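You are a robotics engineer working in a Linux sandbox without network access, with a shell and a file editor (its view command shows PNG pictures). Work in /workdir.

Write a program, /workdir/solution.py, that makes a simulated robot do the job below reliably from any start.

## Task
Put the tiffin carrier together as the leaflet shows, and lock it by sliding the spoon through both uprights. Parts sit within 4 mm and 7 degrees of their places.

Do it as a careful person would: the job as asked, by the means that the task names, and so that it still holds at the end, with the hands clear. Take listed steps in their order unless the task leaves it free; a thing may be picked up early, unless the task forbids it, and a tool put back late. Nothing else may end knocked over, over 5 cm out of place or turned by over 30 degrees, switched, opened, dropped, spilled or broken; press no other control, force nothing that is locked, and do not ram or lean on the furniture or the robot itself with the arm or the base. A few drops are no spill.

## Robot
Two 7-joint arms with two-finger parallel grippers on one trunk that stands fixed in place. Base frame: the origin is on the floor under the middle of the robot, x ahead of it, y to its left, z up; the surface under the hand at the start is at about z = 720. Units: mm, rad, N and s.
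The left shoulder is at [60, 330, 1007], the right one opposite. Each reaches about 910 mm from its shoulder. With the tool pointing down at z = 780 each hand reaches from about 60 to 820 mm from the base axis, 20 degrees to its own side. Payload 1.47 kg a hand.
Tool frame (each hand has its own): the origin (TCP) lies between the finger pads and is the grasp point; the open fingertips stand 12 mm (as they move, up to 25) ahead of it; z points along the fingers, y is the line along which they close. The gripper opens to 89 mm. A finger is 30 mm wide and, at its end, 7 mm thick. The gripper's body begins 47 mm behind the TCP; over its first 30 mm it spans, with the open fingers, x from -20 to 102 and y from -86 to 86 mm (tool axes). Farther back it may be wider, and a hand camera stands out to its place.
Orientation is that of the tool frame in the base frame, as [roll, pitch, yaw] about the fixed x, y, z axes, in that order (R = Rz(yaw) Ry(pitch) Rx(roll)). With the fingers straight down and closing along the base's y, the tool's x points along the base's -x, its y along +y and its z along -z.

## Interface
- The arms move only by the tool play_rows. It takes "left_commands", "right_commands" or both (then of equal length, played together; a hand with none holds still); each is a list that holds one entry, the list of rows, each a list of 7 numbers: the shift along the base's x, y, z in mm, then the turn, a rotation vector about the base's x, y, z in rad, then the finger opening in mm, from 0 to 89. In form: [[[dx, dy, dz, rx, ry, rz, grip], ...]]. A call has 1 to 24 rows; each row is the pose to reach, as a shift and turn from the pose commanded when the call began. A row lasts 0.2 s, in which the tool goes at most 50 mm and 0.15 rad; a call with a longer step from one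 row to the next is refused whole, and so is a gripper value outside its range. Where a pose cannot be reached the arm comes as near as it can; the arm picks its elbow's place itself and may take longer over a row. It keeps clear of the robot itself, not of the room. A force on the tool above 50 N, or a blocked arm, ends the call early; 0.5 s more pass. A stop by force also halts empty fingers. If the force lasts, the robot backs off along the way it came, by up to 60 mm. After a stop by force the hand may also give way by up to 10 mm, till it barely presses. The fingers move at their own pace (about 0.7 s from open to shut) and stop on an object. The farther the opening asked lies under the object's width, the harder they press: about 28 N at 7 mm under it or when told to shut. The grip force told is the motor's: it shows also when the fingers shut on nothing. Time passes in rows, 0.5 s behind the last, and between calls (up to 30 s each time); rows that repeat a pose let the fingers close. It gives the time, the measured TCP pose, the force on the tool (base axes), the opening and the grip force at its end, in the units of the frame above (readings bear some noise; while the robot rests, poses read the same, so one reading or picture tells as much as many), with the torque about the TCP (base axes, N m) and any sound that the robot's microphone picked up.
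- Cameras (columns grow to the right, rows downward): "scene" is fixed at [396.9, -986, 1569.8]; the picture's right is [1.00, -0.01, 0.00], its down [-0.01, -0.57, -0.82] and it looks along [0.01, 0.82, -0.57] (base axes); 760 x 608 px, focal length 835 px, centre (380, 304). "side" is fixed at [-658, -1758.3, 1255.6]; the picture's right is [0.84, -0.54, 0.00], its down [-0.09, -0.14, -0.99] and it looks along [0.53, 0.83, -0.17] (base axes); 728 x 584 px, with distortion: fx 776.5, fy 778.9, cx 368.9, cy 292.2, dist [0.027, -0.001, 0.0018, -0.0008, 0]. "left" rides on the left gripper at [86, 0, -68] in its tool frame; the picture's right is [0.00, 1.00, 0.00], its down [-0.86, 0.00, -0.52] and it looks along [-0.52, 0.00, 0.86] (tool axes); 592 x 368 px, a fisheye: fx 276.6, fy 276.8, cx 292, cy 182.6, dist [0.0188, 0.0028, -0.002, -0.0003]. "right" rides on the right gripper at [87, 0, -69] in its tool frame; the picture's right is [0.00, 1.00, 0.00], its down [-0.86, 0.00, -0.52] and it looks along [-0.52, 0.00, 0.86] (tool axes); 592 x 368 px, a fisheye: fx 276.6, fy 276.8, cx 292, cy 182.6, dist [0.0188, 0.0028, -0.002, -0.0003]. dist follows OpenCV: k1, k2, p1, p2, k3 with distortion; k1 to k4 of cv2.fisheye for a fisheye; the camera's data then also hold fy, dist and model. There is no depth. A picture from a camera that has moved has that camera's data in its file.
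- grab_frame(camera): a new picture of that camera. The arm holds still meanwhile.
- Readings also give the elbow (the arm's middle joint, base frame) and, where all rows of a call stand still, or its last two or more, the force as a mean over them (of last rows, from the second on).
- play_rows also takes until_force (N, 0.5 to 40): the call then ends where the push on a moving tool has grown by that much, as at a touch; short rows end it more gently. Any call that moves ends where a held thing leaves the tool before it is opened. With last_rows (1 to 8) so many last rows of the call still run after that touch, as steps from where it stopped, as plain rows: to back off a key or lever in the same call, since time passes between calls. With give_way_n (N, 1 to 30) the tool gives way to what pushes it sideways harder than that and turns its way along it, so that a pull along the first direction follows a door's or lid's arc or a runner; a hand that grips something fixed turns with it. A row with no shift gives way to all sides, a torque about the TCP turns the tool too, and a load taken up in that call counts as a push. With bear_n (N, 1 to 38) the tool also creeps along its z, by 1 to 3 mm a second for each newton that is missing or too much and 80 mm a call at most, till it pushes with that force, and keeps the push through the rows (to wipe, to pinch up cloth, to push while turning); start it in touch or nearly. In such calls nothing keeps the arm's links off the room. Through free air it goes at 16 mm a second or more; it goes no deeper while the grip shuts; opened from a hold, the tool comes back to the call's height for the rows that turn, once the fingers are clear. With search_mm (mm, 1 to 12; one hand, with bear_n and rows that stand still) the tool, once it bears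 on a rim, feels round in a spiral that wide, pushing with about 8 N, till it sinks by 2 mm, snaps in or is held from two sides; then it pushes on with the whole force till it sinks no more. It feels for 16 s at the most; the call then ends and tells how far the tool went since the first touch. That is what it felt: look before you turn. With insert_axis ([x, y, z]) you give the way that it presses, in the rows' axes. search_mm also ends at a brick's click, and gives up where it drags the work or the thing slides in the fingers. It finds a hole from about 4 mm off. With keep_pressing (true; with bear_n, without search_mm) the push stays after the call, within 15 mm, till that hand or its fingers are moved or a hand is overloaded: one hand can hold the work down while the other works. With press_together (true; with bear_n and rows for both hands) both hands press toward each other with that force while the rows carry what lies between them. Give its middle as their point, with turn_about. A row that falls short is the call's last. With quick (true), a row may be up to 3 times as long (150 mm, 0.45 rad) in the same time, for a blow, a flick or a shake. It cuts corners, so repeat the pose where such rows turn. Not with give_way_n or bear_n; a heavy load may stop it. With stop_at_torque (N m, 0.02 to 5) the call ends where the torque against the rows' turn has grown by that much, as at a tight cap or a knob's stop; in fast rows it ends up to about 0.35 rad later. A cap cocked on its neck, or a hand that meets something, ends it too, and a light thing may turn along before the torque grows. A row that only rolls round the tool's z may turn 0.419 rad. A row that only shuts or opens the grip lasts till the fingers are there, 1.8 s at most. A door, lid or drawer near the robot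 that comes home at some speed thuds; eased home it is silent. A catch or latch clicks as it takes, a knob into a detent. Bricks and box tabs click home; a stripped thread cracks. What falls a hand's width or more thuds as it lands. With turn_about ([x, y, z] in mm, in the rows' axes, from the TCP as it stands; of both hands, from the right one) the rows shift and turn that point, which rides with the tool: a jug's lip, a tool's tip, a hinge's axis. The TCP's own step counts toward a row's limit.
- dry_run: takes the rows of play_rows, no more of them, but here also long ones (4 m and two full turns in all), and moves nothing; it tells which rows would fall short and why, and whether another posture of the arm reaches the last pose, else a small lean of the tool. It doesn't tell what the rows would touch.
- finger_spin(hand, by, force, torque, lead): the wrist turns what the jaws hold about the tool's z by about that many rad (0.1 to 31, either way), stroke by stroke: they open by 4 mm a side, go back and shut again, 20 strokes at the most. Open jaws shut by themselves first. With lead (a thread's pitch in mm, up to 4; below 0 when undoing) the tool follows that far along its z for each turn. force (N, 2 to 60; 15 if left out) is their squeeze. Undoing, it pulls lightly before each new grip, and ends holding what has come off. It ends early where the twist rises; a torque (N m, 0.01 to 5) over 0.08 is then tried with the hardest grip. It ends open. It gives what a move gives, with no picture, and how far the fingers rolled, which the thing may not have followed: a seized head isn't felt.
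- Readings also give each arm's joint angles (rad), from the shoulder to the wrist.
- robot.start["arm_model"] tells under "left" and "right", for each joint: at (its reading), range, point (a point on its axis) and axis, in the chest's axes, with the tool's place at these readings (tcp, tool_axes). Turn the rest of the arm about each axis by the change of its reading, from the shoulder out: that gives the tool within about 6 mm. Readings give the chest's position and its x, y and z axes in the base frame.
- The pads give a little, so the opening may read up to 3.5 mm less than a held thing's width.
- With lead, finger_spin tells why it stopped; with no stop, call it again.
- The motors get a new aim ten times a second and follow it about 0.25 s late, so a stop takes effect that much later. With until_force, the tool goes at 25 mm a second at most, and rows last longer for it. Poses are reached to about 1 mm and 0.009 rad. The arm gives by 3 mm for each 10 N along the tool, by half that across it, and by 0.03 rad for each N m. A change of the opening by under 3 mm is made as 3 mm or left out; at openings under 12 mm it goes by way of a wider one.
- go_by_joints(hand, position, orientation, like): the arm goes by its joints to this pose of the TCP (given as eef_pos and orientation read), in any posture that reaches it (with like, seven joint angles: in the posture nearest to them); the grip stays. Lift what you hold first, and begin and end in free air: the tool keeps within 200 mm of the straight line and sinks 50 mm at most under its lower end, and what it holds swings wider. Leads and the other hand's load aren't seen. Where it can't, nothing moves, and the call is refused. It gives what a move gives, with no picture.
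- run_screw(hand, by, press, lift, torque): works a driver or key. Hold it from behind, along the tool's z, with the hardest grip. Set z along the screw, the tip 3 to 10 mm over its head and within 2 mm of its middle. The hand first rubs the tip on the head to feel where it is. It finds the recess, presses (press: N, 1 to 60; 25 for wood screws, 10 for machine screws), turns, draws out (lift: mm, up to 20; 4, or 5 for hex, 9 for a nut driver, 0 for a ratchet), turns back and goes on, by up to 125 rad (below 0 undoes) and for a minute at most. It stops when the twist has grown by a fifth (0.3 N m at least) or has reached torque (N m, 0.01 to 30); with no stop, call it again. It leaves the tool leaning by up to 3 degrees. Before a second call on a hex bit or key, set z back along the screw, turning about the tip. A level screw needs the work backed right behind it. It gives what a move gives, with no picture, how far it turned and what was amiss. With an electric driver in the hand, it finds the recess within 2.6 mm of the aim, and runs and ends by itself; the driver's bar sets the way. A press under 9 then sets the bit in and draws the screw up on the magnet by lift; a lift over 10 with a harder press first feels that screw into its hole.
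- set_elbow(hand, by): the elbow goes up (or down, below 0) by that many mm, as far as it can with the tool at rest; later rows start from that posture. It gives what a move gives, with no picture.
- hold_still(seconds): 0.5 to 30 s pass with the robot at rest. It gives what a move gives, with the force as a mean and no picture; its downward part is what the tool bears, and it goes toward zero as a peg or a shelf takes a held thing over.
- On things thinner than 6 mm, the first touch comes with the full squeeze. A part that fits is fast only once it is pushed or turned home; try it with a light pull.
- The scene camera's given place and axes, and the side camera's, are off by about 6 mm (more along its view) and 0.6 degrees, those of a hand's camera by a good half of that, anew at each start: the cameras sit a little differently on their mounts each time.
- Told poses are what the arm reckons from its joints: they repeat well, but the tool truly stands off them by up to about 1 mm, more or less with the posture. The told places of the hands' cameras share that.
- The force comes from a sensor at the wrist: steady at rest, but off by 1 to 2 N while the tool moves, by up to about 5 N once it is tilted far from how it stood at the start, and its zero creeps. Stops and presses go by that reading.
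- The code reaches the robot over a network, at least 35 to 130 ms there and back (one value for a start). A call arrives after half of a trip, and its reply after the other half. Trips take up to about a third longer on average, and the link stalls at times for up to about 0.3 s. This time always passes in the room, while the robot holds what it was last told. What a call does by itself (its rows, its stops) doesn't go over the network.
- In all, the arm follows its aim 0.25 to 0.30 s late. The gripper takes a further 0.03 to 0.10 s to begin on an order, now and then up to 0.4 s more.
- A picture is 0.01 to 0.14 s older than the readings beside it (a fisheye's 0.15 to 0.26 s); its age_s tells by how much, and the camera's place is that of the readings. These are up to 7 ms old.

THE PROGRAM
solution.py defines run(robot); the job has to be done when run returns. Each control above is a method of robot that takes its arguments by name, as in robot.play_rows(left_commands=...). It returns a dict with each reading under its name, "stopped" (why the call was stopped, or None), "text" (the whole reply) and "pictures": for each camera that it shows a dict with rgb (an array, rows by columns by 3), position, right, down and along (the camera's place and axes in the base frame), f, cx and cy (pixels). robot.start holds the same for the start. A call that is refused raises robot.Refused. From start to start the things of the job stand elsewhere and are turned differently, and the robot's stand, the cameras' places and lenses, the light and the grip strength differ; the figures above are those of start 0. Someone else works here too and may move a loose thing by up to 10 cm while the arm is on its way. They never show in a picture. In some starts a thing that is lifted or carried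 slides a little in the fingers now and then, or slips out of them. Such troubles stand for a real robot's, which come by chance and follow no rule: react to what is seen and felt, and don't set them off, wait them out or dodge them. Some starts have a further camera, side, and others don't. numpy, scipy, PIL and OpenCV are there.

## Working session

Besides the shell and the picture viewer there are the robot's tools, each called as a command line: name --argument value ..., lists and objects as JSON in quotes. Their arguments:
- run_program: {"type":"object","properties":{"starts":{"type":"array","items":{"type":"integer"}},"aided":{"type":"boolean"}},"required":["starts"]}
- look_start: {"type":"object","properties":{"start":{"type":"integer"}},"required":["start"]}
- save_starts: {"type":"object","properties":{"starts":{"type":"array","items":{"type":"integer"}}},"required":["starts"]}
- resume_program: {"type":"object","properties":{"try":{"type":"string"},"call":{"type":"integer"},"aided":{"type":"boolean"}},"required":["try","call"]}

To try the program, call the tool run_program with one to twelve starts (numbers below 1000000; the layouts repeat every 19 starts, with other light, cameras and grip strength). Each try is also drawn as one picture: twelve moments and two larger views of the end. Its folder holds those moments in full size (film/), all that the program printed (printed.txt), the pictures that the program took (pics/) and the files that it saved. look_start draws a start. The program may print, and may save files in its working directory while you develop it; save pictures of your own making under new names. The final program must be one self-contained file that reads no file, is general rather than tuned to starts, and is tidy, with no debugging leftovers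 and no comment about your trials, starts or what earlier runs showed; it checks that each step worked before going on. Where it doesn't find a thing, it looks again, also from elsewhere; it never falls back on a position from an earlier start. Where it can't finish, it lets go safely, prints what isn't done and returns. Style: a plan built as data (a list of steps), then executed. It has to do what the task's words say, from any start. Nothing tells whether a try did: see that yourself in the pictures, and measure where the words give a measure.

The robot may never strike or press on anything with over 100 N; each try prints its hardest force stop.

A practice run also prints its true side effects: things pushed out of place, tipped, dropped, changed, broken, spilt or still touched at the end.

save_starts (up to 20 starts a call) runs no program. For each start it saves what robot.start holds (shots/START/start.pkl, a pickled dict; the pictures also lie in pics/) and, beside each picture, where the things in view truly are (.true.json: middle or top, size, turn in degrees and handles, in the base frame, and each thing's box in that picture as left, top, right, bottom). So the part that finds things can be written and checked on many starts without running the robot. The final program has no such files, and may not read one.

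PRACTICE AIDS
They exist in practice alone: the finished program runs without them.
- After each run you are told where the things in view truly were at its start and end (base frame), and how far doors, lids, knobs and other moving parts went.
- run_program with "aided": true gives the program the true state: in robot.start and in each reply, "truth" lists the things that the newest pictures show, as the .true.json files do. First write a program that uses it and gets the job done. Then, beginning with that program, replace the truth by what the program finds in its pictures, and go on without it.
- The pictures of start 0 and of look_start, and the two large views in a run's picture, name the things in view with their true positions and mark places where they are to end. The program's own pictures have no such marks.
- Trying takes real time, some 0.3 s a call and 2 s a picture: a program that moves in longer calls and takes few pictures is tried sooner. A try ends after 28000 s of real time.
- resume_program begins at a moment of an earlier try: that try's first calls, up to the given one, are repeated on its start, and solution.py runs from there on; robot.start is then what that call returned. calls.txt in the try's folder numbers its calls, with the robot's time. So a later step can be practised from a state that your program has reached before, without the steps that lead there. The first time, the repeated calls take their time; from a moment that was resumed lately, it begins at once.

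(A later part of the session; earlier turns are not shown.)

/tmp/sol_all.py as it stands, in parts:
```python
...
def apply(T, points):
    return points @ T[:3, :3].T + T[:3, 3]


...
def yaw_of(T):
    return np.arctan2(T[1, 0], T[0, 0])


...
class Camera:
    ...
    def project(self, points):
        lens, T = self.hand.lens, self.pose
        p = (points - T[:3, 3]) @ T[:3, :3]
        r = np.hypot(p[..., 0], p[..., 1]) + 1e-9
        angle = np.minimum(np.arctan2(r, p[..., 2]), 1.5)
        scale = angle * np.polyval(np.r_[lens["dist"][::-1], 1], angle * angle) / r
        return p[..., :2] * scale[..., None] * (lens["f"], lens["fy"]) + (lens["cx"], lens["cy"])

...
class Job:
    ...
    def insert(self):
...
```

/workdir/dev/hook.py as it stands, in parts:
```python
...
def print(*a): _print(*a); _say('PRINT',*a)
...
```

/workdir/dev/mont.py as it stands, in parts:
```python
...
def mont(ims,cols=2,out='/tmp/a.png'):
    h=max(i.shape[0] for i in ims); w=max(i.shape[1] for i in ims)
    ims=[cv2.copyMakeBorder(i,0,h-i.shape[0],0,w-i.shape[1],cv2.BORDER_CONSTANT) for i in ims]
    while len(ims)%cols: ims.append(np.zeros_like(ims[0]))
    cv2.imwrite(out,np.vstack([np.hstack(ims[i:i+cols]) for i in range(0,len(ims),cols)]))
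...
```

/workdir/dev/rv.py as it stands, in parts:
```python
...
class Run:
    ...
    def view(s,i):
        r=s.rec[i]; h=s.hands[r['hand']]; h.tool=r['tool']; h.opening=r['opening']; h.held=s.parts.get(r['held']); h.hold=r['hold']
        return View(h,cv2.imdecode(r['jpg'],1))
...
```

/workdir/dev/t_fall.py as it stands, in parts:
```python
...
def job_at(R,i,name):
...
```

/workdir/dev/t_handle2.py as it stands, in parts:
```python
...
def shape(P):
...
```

```bash
cd /workdir; grep -n "PRINT\|=== grasp\|play_rows\|DROP" runs/013_start6/log.txt | cut -c1-230 | sed -n 1,80p; echo; grep -n -B6 -A3 "w 7.9\|w 8.1" runs/013_start3/log.txt | grep "play_rows\|grasp\|TRUE" | cut -c1-230 | head -20
```

```text
17:21 84s === grasp handle left [0.0 0.0 64.0] [0.00 -0.00 -1.00] [1.00 0.00 0.00] twin 180
24:35 118s !!!! DROP handle [378.4 -256.7 992.3]
25:36 119s play_rows  ['heard: thud, thud'] [378.5 -256.8 992.2] F [-0.20 0.30 0.10] w 60.0
27:36 119s PRINT Setback: dropped on purpose.
34:81 272s PRINT STUCK the handle cannot be found
35:83 307s PRINT The handle is in place.
37:84 307s === grasp spoon left [77.3 0.0 6.0] [-0.15 -0.00 -0.99] [0.99 -0.00 -0.15] twin 0
44:98 339s !!!! DROP spoon [642.0 -60.0 931.2]
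45:99 341s play_rows  ['heard: thud'] [642.4 -60.0 932.0] F [-0.50 0.20 0.00] w 60.0
47:99 341s PRINT Setback: dropped on purpose.
51:115 374s === grasp spoon right [-10.0 -0.0 25.0] [0.00 0.00 -1.00] [-1.00 0.00 0.00] twin 0
54:124 397s play_rows stopped in row 9 (right hand): the force on the tool changed by as muc [] [716.3 -65.2 745.1] F [-0.50 0.50 0.10] w 24.0
68:140 444s play_rows stopped in row 22 (right hand): the force on the tool changed by as mu [] [440.2 139.8 745.6] F [-0.10 0.50 0.70] w 8.1
77:159 495s === grasp spoon left [-30.0 -0.0 25.0] [0.00 0.00 -1.00] [-1.00 0.00 0.00] twin 0
80:169 524s play_rows stopped in row 9 (left hand): the force on the tool changed by as much [] [415.4 139.6 745.6] F [-0.10 -0.40 -0.10] w 24.0
92:183 555s play_rows  ['left hand out of reach, approached as far as the arm can: row 2 (row 2: the arm is stretch'] [678.2 91.3 1008.6] F [-0.40 -0.40 -0.10] w 8.1
94:183 555s PRINT Setback: the left arm did not get there (out of reach).
98:190 568s play_rows stopped in row 12 (left hand): the held thing left the tool; the comma ['heard: thud'] [659.2 334.3 999.0] F [-0.30 0.30 -0.20] w 0.0
100:190 568s PRINT Setback: the spoon has left the fingers.
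107:206 603s === grasp spoon left [-30.0 -0.0 25.0] [0.00 0.00 -1.00] [-1.00 0.00 0.00] twin 0
110:216 631s play_rows stopped in row 6 (left hand): the force on the tool changed by as much [] [708.0 358.5 747.0] F [-0.60 -0.80 0.60] w 24.0
112:217 632s PRINT Setback: the left fingers have not closed on the spoon.
117:233 666s === grasp spoon left [-30.0 -0.0 25.0] [0.00 0.00 -1.00] [-1.00 0.00 0.00] twin 0
120:243 694s play_rows stopped in row 7 (left hand): the force on the tool changed by as much [] [710.9 357.8 746.9] F [-0.90 -0.40 0.90] w 24.0
122:244 696s PRINT Setback: the left fingers have not closed on the spoon.
126:260 729s === grasp spoon left [-30.0 -0.0 25.0] [0.00 0.00 -1.00] [-1.00 0.00 0.00] twin 0
129:270 756s play_rows stopped in row 7 (left hand): the force on the tool changed by as much [] [712.7 358.6 746.8] F [-0.60 -0.50 1.00] w 24.0
131:271 758s PRINT Setback: the left fingers have not closed on the spoon.
136:287 790s === grasp spoon left [-30.0 -0.0 25.0] [0.00 0.00 -1.00] [-1.00 0.00 0.00] twin 0
139:297 818s play_rows stopped in row 5 (left hand): the force on the tool changed by as much [] [715.3 358.0 749.9] F [-0.70 -1.00 1.80] w 24.0
140:298 819s PRINT Setback: the left fingers have not closed on the spoon.
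144:314 852s === grasp spoon left [-30.0 -0.0 25.0] [0.00 0.00 -1.00] [-1.00 0.00 0.00] twin 0
147:324 879s play_rows stopped in row 3 (left hand): the force on the tool changed by as much [] [715.4 358.3 750.1] F [-1.00 -0.30 1.00] w 23.7
148:325 880s PRINT Setback: the left fingers have not closed on the spoon.
152:341 916s === grasp spoon left [-30.0 -0.0 25.0] [0.00 0.00 -1.00] [-1.00 0.00 0.00] twin 0
155:351 943s play_rows stopped in row 4 (left hand): the force on the tool changed by as much [] [715.6 358.7 749.9] F [-0.60 -0.50 1.30] w 24.0
156:352 945s PRINT Setback: the left fingers have not closed on the spoon.
160:368 977s === grasp spoon left [-30.0 -0.0 25.0] [0.00 0.00 -1.00] [-1.00 0.00 0.00] twin 0
163:378 1004s play_rows stopped in row 5 (left hand): the force on the tool changed by as much [] [715.4 358.3 750.1] F [-1.30 -0.50 1.90] w 23.7
164:379 1006s PRINT Setback: the left fingers have not closed on the spoon.
168:395 1038s === grasp spoon left [-30.0 -0.0 25.0] [0.00 0.00 -1.00] [-1.00 0.00 0.00] twin 0
171:405 1066s play_rows stopped in row 5 (left hand): the force on the tool changed by as much [] [715.2 353.7 750.4] F [0.20 -0.20 0.50] w 24.0
172:406 1068s PRINT Setback: the left fingers have not closed on the spoon.
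176:422 1103s === grasp spoon left [-30.0 -0.0 25.0] [0.00 0.00 -1.00] [-1.00 0.00 0.00] twin 0
179:432 1131s play_rows stopped in row 4 (left hand): the force on the tool changed by as much [] [715.7 359.2 747.0] F [0.30 1.10 0.30] w 24.0
180:433 1132s play_rows stopped in row 2 (left hand): the held thing left the tool; the comman [] [714.8 358.1 747.2] F [0.10 -0.50 0.30] w 0.0
181:433 1132s PRINT Setback: the left arm did not get there (stopped in row 2 (left hand): the held thing left the tool; the commanded pose is now the measured one).
186:449 1166s === grasp spoon left [-30.0 -0.0 25.0] [0.00 0.00 -1.00] [-1.00 0.00 0.00] twin 0
189:459 1194s play_rows stopped in row 9 (left hand): the force on the tool changed by as much [] [703.5 360.7 746.7] F [-0.90 -0.60 0.40] w 24.0
192:465 1204s play_rows stopped in row 22 (left hand): the held thing left the tool; the comma ['heard: thud'] [452.5 -10.0 1080.5] F [-0.20 0.00 -0.40] w 0.0
196:465 1204s PRINT Setback: the spoon has left the fingers.
201:481 1241s === grasp spoon left [-30.0 -0.0 25.0] [0.00 0.00 -1.00] [-1.00 0.00 0.00] twin 0
204:491 1272s play_rows stopped in row 8 (left hand): the force on the tool changed by as much [] [407.2 56.8 745.4] F [-0.30 -0.50 0.10] w 24.0
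272:571 1410s PRINT Setback: the carrier has moved.
282:582 1434s PRINT Setback: the carrier is not where it was.
310:614 1486s PRINT Setback: the carrier has moved.
320:625 1511s PRINT Setback: the carrier is not where it was.
321:625 1511s PRINT STUCK the spoon would not go home
325:633 1543s play_rows stopped in row 3 (left hand): the force on the tool changed by as much [] [600.6 199.9 745.1] F [0.10 -0.80 0.80] w 7.5
330:637 1554s PRINT The spoon is in place.

207-174 482s play_rows  ['head pan, tilt: [0.246, 0.951]'] [359.6 -117.1 796.5] F [-0.20 0.40 0.40] w 24.1
208-175 485s play_rows  ['head pan, tilt: [0.246, 0.951]'] [359.4 -116.8 751.1] F [-0.40 0.50 0.30] w 24.1
210-177 486s play_rows  ['head pan, tilt: [0.246, 0.951]'] [359.5 -117.0 750.2] F [-0.50 0.60 0.20] w 24.1
211-178 488s play_rows stopped in row 7 (right hand): the force on the tool changed by as muc ['head pan, tilt: [0.246, 0.951]'] [358.8 -117.3 745.7] F [-0.20 0.50 0.40] w 24.1
212:179 490s play_rows  ['head pan, tilt: [0.246, 0.951]'] [358.7 -117.3 745.6] F [-0.20 0.50 0.40] w 8.1
213:180 491s play_rows  ['head pan, tilt: [0.246, 0.951]'] [359.2 -118.1 770.4] F [-0.20 0.50 -0.20] w 8.1
214:180 491s    TRUE spoon in tool [-28.5 0.2 21.7 179.8 179.0] [744.0, 751.0] tool [359 -118 770] w 8.1
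216:184 496s play_rows  ['head pan, tilt: [0.246, 0.951]'] [398.8 -144.8 1059.2] F [-0.20 0.50 -0.20] w 8.1
217:184 496s    TRUE spoon in tool [-29.0 0.5 21.7 -179.1 155.0] [1030.0, 1048.0] tool [399 -145 1059] w 8.1
218:185 500s play_rows  ['head pan, tilt: [0.246, 0.951]'] [430.6 -167.0 1106.3] F [0.10 0.80 0.10] w 8.1
219:185 500s    TRUE spoon in tool [-28.9 0.3 22.5 -179.6 135.0] [1078.0, 1103.0] tool [431 -167 1106] w 8.1
220-186 505s play_rows  ['head pan, tilt: [0.246, 0.951]'] [348.4 -72.9 1167.8] F [0.20 0.30 0.00] w 88.8
221-186 505s    TRUE spoon in tool [-53.0 -1.1 110.5 -0.3 135.0] [1078.0, 1103.0] tool [348 -73 1168] w 88.8
224-189 510s play_rows  ['head pan, tilt: [0.246, 0.951]'] [299.5 560.5 1059.8] F [0.20 -0.20 0.00] w 88.8
225-189 510s    TRUE spoon in tool [718.5 20.0 -31.6 -99.8 135.0] [1078.0, 1103.0] tool [300 560 1060] w 88.8
228:192 515s play_rows  ['head pan, tilt: [0.246, 0.951]'] [438.3 -155.1 1090.3] F [0.00 0.50 0.00] w 8.1
229:192 515s    TRUE spoon in tool [-29.2 0.2 22.0 -178.5 91.0] [1076.0, 1105.0] tool [438 -155 1090] w 8.1
230-193 520s play_rows  ['head pan, tilt: [0.246, 0.951]'] [273.9 -112.4 1089.6] F [-0.40 0.20 0.10] w 88.8
231-193 520s    TRUE spoon in tool [-75.8 -0.4 110.2 -6.7 91.0] [1075.0, 1104.0] tool [274 -112 1090] w 88.8
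234-196 525s play_rows  ['head pan, tilt: [0.246, 0.951]'] [301.3 -151.4 1089.5] F [-0.40 0.10 0.30] w 45.9
```

```bash
cd /workdir; sed -n 98,152p runs/013_start6/log.txt | cut -c1-330
```

```text
190 568s play_rows stopped in row 12 (left hand): the held thing left the tool; the comma ['heard: thud'] [659.2 334.3 999.0] F [-0.30 0.30 -0.20] w 0.0
190 568s    TRUE spoon in tool [-24.1 -19.7 231.8 167.1 105.0] [716.0, 819.0] tool [659 334 999] w 0.0
190 568s PRINT Setback: the spoon has left the fingers.
191 569s    TRUE spoon at [707.0 386.0 723.0 91.0 180.0] [720.0, 726.0] tool [659 334 999] w 24.0
201 583s spot carrier [52, 53, 54, 55] True  last 0.74[0.65 0.83]517 [539.9 224.2 720.0] 137.2 err [-0.1 -0.8 -0.0] yaw 0.2 tilt 0.0/0
201 583s align 0.74[0.65 0.83]517 [539.8 224.1] 137.2 err [-0.2 -0.9 -0.0] yaw 0.2 tilt 0.0/0
201 583s spot spoon [52, 53, 54, 55] True 1:0.37[0.48 0.29]419 1:0.70[0.65 0.73]428 3:0.19[0.20 0.11]87 5:0.77[0.70 0.82]424 0:0.10[0.06 0.00]390 last 0.10[0.06 0.00]390 [707.0 387.3 720.1] 91.2 err [-0.0 1.3 -4.5] yaw 0.2 tilt 2.1/180
205 603s spot spoon [56, 57] True 1:0.34[0.37 0.29]245 1:0.67[0.56 0.78]231 5:0.69[0.58 0.82]227 0:0.66[0.53 0.83]232 last 0.66[0.53 0.83]232 [706.6 387.2 720.8] 91.6 err [-0.4 1.2 -3.8] yaw 0.6 tilt 1.5/180
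205 603s home spoon False [-29.57 291.20 0.80] TRULY [12.3 231.6 4.6] yaw -46 tilt 180
206 603s === grasp spoon left [-30.0 -0.0 25.0] [0.00 0.00 -1.00] [-1.00 0.00 0.00] twin 0
211 623s spot spoon [58] True 1:0.42[0.58 0.30]184 1:0.56[0.45 0.68]177 0:0.75[0.67 0.81]172 last 0.75[0.67 0.81]172 [706.5 387.7 720.3] 91.0 err [-0.5 1.7 -4.3] yaw 0.0 tilt 1.1/180
214 628s spot spoon [59] True  last 0.79[0.78 0.77]176 [707.1 387.8 720.3] 91.1 err [0.1 1.8 -4.3] yaw 0.1 tilt 0.5/180
216 631s play_rows stopped in row 6 (left hand): the force on the tool changed by as much [] [708.0 358.5 747.0] F [-0.60 -0.80 0.60] w 24.0
217 632s    TRUE spoon at [709.0 386.0 723.0 90.0 180.0] [720.0, 726.0] tool [708 358 747] w 0.0
217 632s PRINT Setback: the left fingers have not closed on the spoon.
218 633s    TRUE spoon at [711.0 387.0 723.0 89.0 180.0] [720.0, 726.0] tool [708 358 747] w 24.0
228 648s spot spoon [60, 61, 62, 63] True 1:0.28[0.40 0.21]446 1:0.72[0.68 0.77]432 5:0.76[0.68 0.83]441 0:0.76[0.68 0.84]431 last 0.76[0.68 0.84]431 [711.0 386.7 721.1] 89.2 err [0.0 -0.3 -3.5] yaw 0.2 tilt 1.4/180
232 666s spot spoon [64, 65] True 1:0.33[0.32 0.32]245 1:0.68[0.58 0.79]232 5:0.70[0.58 0.84]237 0:0.69[0.57 0.84]233 last 0.69[0.57 0.84]233 [710.1 387.0 722.2] 89.1 err [-0.9 -0.1 -2.4] yaw 0.1 tilt 2.1/180
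232 666s home spoon False [-32.34 292.20 0.84] TRULY [14.6 235.1 4.6] yaw -48 tilt 180
233 666s === grasp spoon left [-30.0 -0.0 25.0] [0.00 0.00 -1.00] [-1.00 0.00 0.00] twin 0
238 686s spot spoon [66] True 1:0.41[0.51 0.31]196 1:0.68[0.60 0.73]177 0:0.73[0.65 0.79]172 last 0.73[0.65 0.79]172 [711.0 387.1 722.3] 89.1 err [0.0 0.1 -2.3] yaw 0.1 tilt 2.1/180
241 691s spot spoon [67] True  last 0.77[0.73 0.77]177 [710.8 386.9 721.5] 89.0 err [-0.2 -0.1 -3.1] yaw 0.0 tilt 1.5/180
243 694s play_rows stopped in row 7 (left hand): the force on the tool changed by as much [] [710.9 357.8 746.9] F [-0.90 -0.40 0.90] w 24.0
244 696s    TRUE spoon at [714.0 387.0 723.0 86.0 180.0] [720.0, 726.0] tool [711 357 748] w 0.0
244 696s PRINT Setback: the left fingers have not closed on the spoon.
255 713s spot spoon [68, 69, 70, 71] True 1:0.26[0.30 0.22]455 1:0.67[0.65 0.68]442 5:0.72[0.63 0.83]441 0:0.72[0.63 0.83]442 last 0.72[0.63 0.83]442 [714.4 387.3 721.7] 85.7 err [-0.6 0.2 -2.9] yaw -0.3 tilt 2.8/180
259 729s spot spoon [72, 73] True 1:0.35[0.36 0.32]247 1:0.67[0.56 0.81]233 5:0.70[0.58 0.84]241 0:0.68[0.56 0.83]236 last 0.68[0.56 0.83]236 [713.9 387.1 722.8] 85.4 err [-1.1 0.0 -1.8] yaw -0.6 tilt 2.6/180
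259 729s home spoon False [-35.02 293.98 0.91] TRULY [17.5 237.8 4.6] yaw -51 tilt 180
260 729s === grasp spoon left [-30.0 -0.0 25.0] [0.00 0.00 -1.00] [-1.00 0.00 0.00] twin 0
265 748s spot spoon [74] True 1:0.39[0.46 0.30]196 1:0.61[0.52 0.68]177 0:0.73[0.65 0.79]172 last 0.73[0.65 0.79]172 [714.7 387.0 722.6] 85.6 err [-0.3 -0.1 -2.0] yaw -0.4 tilt 2.5/180
268 753s spot spoon [75] True  last 0.79[0.77 0.77]177 [714.6 387.6 721.1] 85.6 err [-0.4 0.6 -3.5] yaw -0.4 tilt 1.3/180
270 756s play_rows stopped in row 7 (left hand): the force on the tool changed by as much [] [712.7 358.6 746.8] F [-0.60 -0.50 1.00] w 24.0
271 758s    TRUE spoon at [717.0 387.0 723.0 83.0 180.0] [720.0, 726.0] tool [713 358 747] w 0.0
271 758s PRINT Setback: the left fingers have not closed on the spoon.
272 759s    TRUE spoon at [720.0 386.0 723.0 81.0 180.0] [720.0, 726.0] tool [713 358 747] w 23.7
282 774s spot spoon [76, 77, 78, 79] True 1:0.24[0.29 0.19]475 1:0.66[0.63 0.67]458 3:0.29[0.14 0.51]34 5:0.74[0.66 0.84]455 0:0.19[0.31 0.12]457 last 0.19[0.31 0.12]457 [719.7 386.7 719.4] 80.7 err [-0.3 0.7 -5.2] yaw -0.3 tilt 1.3/180
286 790s spot spoon [80, 81] True 1:0.29[0.30 0.26]249 1:0.64[0.65 0.60]235 5:0.75[0.65 0.84]234 0:0.74[0.66 0.81]234 last 0.74[0.66 0.81]234 [719.8 387.3 718.7] 80.8 err [-0.2 1.2 -5.9] yaw -0.2 tilt 2.0/180
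286 790s home spoon False [-39.22 299.70 0.99] TRULY [21.8 240.5 4.6] yaw -56 tilt 180
287 790s === grasp spoon left [-30.0 -0.0 25.0] [0.00 0.00 -1.00] [-1.00 0.00 0.00] twin 0
292 810s spot spoon [82] True 1:0.36[0.40 0.29]185 1:0.68[0.61 0.72]177 0:0.77[0.69 0.82]174 last 0.77[0.69 0.82]174 [720.0 387.5 719.1] 80.6 err [0.0 1.5 -5.5] yaw -0.4 tilt 0.4/180
295 815s spot spoon [83] True  last 0.72[0.81 0.61]175 [720.0 388.0 719.1] 80.6 err [-0.0 2.0 -5.5] yaw -0.4 tilt 0.3/180
297 818s play_rows stopped in row 5 (left hand): the force on the tool changed by as much [] [715.3 358.0 749.9] F [-0.70 -1.00 1.80] w 24.0
298 819s PRINT Setback: the left fingers have not closed on the spoon.
309 835s spot spoon [84, 85, 86, 87] True 1:0.29[0.34 0.24]471 1:0.64[0.59 0.69]453 3:0.26[0.35 0.11]44 5:0.69[0.60 0.81]452 0:0.69[0.60 0.81]450 last 0.69[0.60 0.81]450 [720.0 386.8 719.8] 80.9 err [-0.0 0.8 -4.8] yaw -0.1 tilt 1.5/180
313 852s spot spoon [88, 89] True 1:0.35[0.35 0.33]249 1:0.69[0.59 0.80]235 5:0.69[0.57 0.83]227 0:0.69[0.57 0.85]235 last 0.69[0.57 0.85]235 [719.5 387.1 720.6] 80.7 err [-0.5 1.0 -4.0] yaw -0.3 tilt 1.5/180
313 852s home spoon False [-39.12 298.31 0.99] TRULY [21.8 240.5 4.6] yaw -56 tilt 180
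314 852s === grasp spoon left [-30.0 -0.0 25.0] [0.00 0.00 -1.00] [-1.00 0.00 0.00] twin 0
319 871s spot spoon [90] True 1:0.39[0.50 0.29]183 1:0.67[0.62 0.68]176 0:0.78[0.72 0.80]172 last 0.78[0.72 0.80]172 [719.9 387.4 720.1] 80.7 err [-0.1 1.4 -4.5] yaw -0.3 tilt 1.1/180
322 876s spot spoon [91] True  last 0.72[0.77 0.64]176 [720.0 387.6 719.8] 80.6 err [-0.0 1.6 -4.8] yaw -0.4 tilt 0.6/180
324 879s play_rows stopped in row 3 (left hand): the force on the tool changed by as much [] [715.4 358.3 750.1] F [-1.00 -0.30 1.00] w 23.7
325 880s PRINT Setback: the left fingers have not closed on the spoon.
336 896s spot spoon [92, 93, 94, 95] True 1:0.25[0.34 0.16]96 1:0.68[0.63 0.71]453 3:0.25[0.33 0.09]45 5:0.71[0.65 0.77]452 0:0.71[0.65 0.77]452 last 0.71[0.65 0.77]452 [720.4 387.3 720.2] 80.9 err [0.4 1.2 -4.4] yaw -0.1 tilt 1.1/180
340 916s spot spoon [96, 97] True 1:0.34[0.33 0.33]248 1:0.69[0.61 0.76]234 5:0.70[0.59 0.84]235 0:0.70[0.59 0.85]234 last 0.70[0.59 0.85]234 [719.2 386.8 720.7] 80.7 err [-0.8 0.7 -3.9] yaw -0.3 tilt 1.7/180
340 916s home spoon False [-39.12 297.88 0.99] TRULY [21.8 240.5 4.6] yaw -56 tilt 180
341 916s === grasp spoon left [-30.0 -0.0 25.0] [0.00 0.00 -1.00] [-1.00 0.00 0.00] twin 0
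```

```bash
cd /workdir; python dev/rv.py 013_start6 -2 58 59 82 83; grep -n "^2[89][0-9] \|^21[0-9] " runs/013_start6/calls.txt | head -40 | tr '\n' ';'
```

```text
210:210 622.6 s play_rows;211:211 622.7 s grab_frame;212:212 624.9 s play_rows;213:213 627.8 s play_rows;214:214 627.9 s grab_frame;215:215 629.0 s play_rows;216:216 630.9 s play_rows;217:217 632.1 s play_rows;218:218 633.4 s play_rows;219:219 636.5 s play_rows;280:280 772.1 s grab_frame;281:281 774.0 s play_rows;282:282 774.1 s grab_frame;283:283 787.7 s play_rows;284:284 787.8 s grab_frame;285:285 789.5 s play_rows;286:286 789.6 s grab_frame;287:287 793.9 s dry_run;288:288 798.9 s play_rows;289:289 800.2 s play_rows;290:290 805.2 s play_rows;291:291 809.5 s play_rows;292:292 809.6 s grab_frame;293:293 811.9 s play_rows;294:294 814.8 s play_rows;295:295 814.8 s grab_frame;296:296 816.0 s play_rows;297:297 817.5 s play_rows;298:298 819.0 s play_rows;299:299 820.3 s play_rows;
```

View /tmp/a.png

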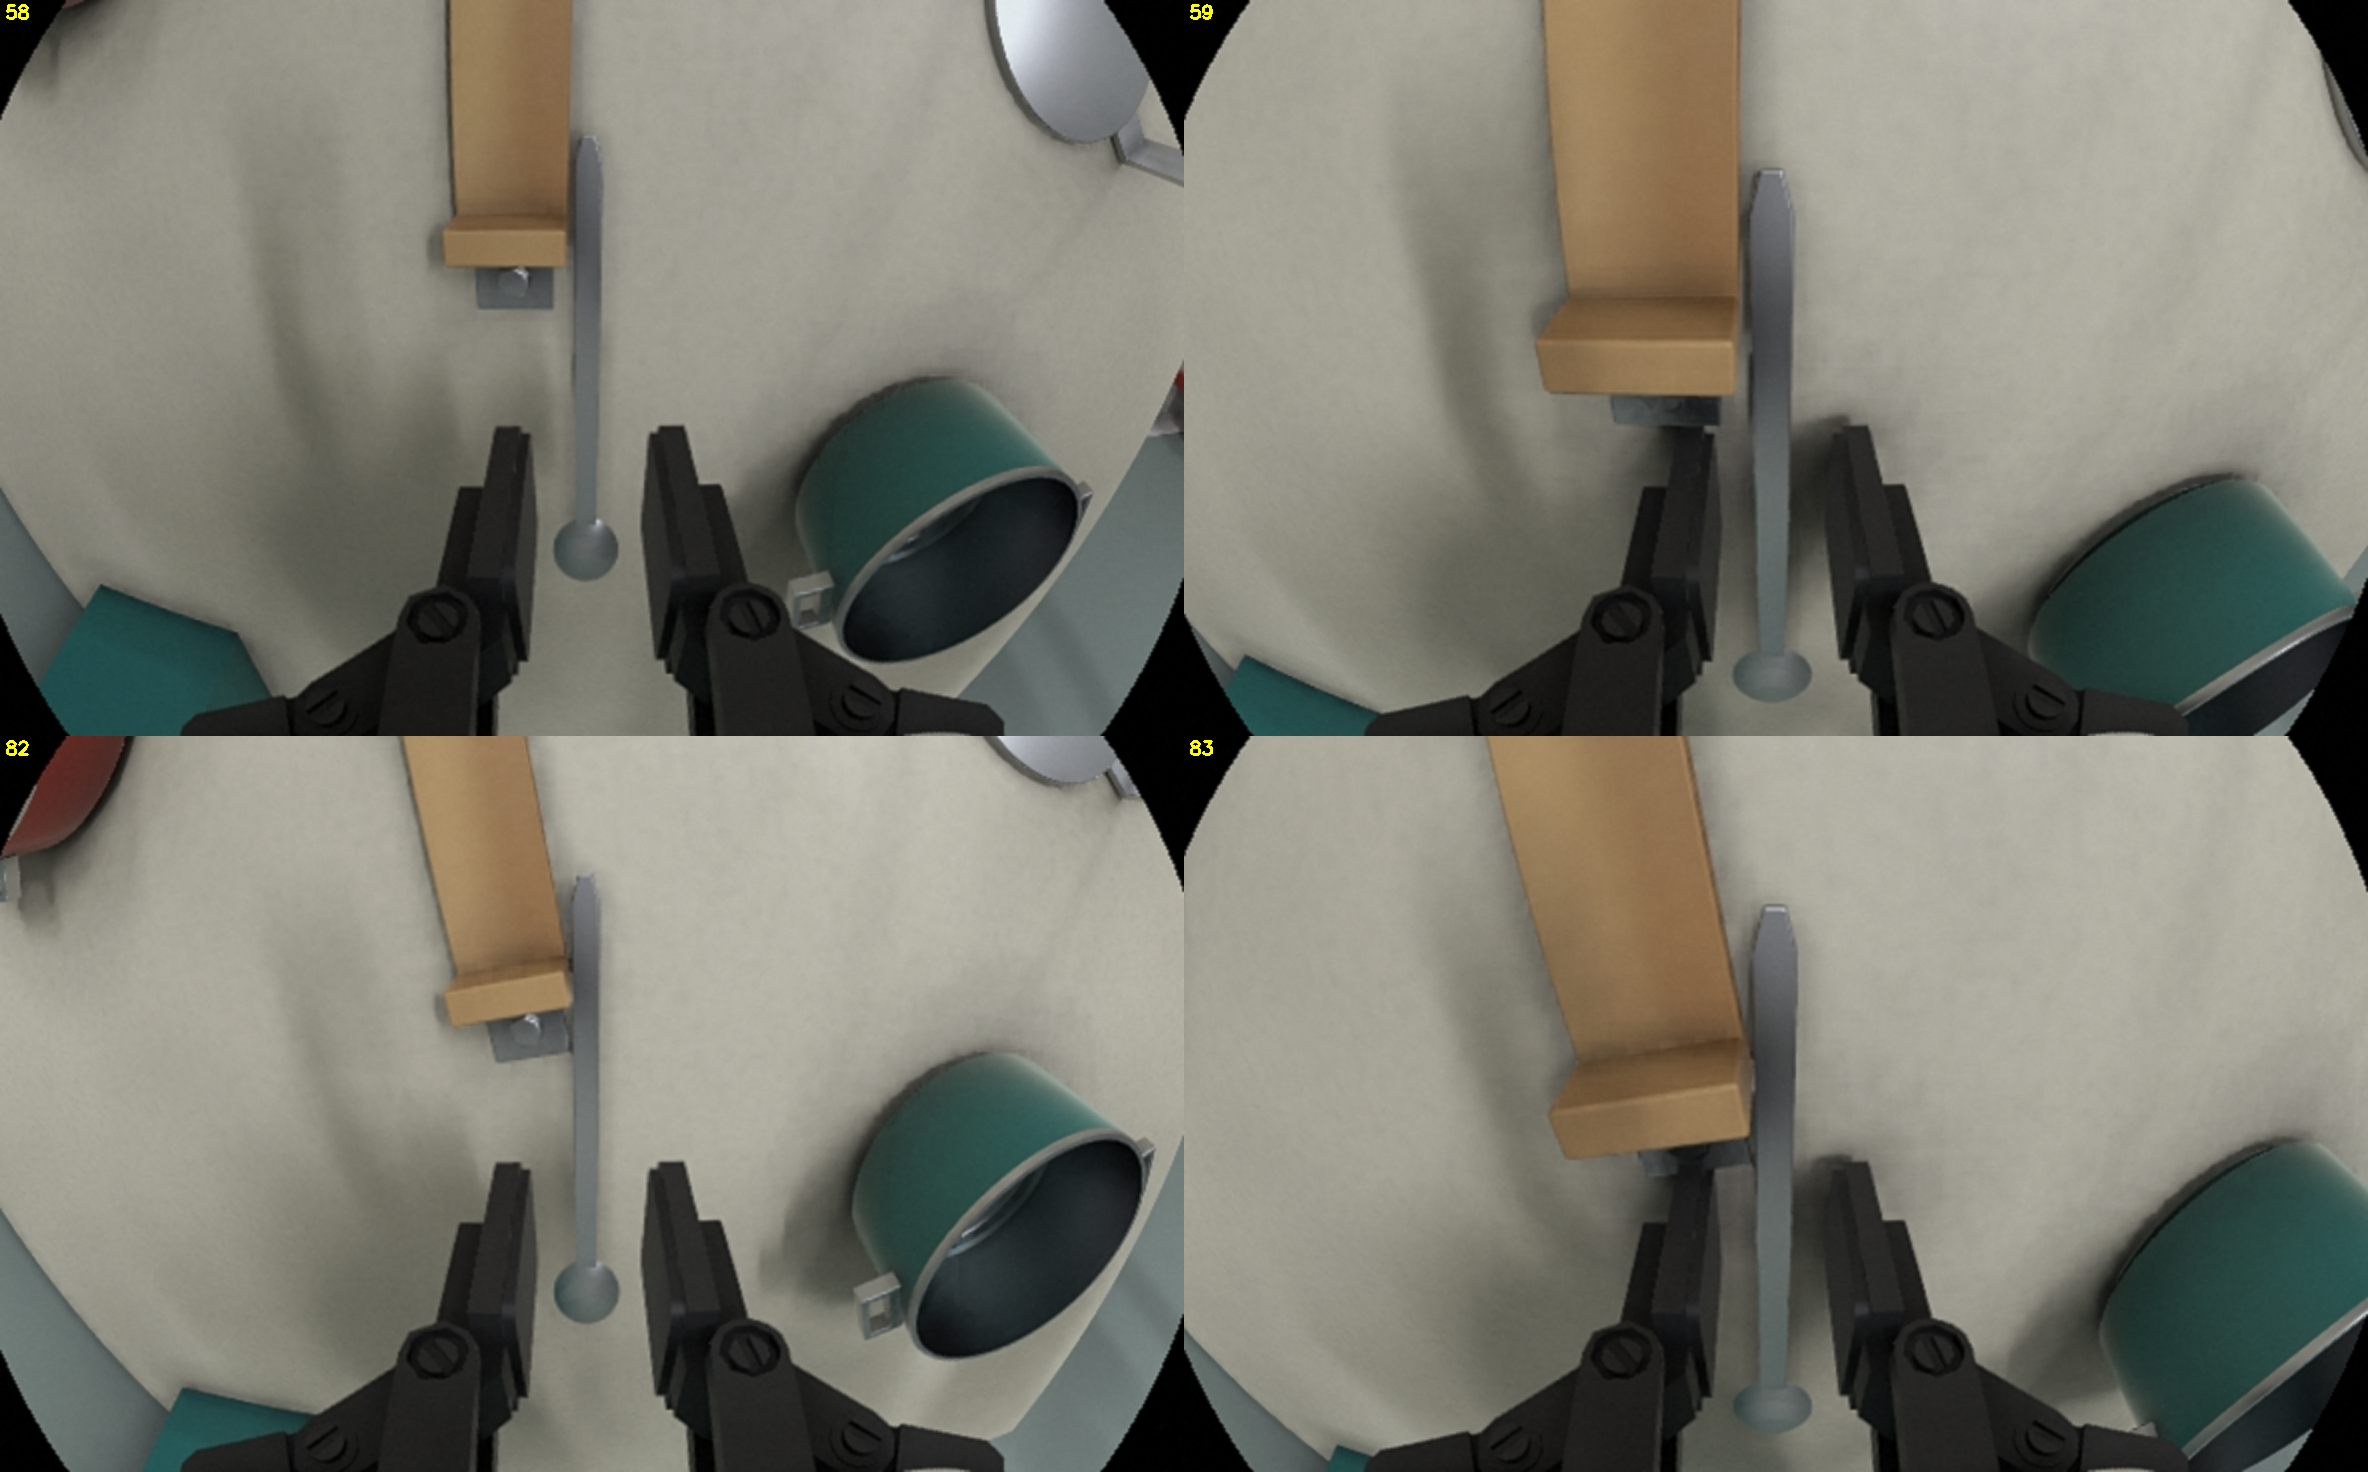

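```bash
cd /workdir; cat > /tmp/t1.py <<'E'
import sys; sys.path.insert(0,'/workdir/dev')
from t_fall import *
R=Run('013_start6'); job=job_at(R,58,'spoon'); T=job.spoon_rest.pose; print(T[:3,3],np.degrees(yaw_of(T)))
ims=[]
for i in (58,82,56,54):
    v=R.view(i); im=cv2.resize(v.rgb[:,:,::-1],None,fx=3,fy=3,interpolation=cv2.INTER_CUBIC).copy()
    for x in range(-110,91,10):
        for y in (-20,-10,0,10,20):
            u,w=v.project(apply(T,np.array([x,y,-25.6])))*3+1
            cv2.circle(im,(int(u),int(w)),2,(0,0,255) if x%50==0 else (255,255,0),-1)
    c=(v.project(apply(T,np.array([-50 if i>57 else 0,0,-25.])))*3).astype(int)
    x,y=np.clip(c-(300,350),0,(im.shape[1]-600,im.shape[0]-700)); ims.append(lab(im[y:y+700,x:x+600].copy(),i))
mont(ims,2)
E
python /tmp/t1.py
```

```text
[729.59 250.85 745.6 ] -89.96325361723201
```

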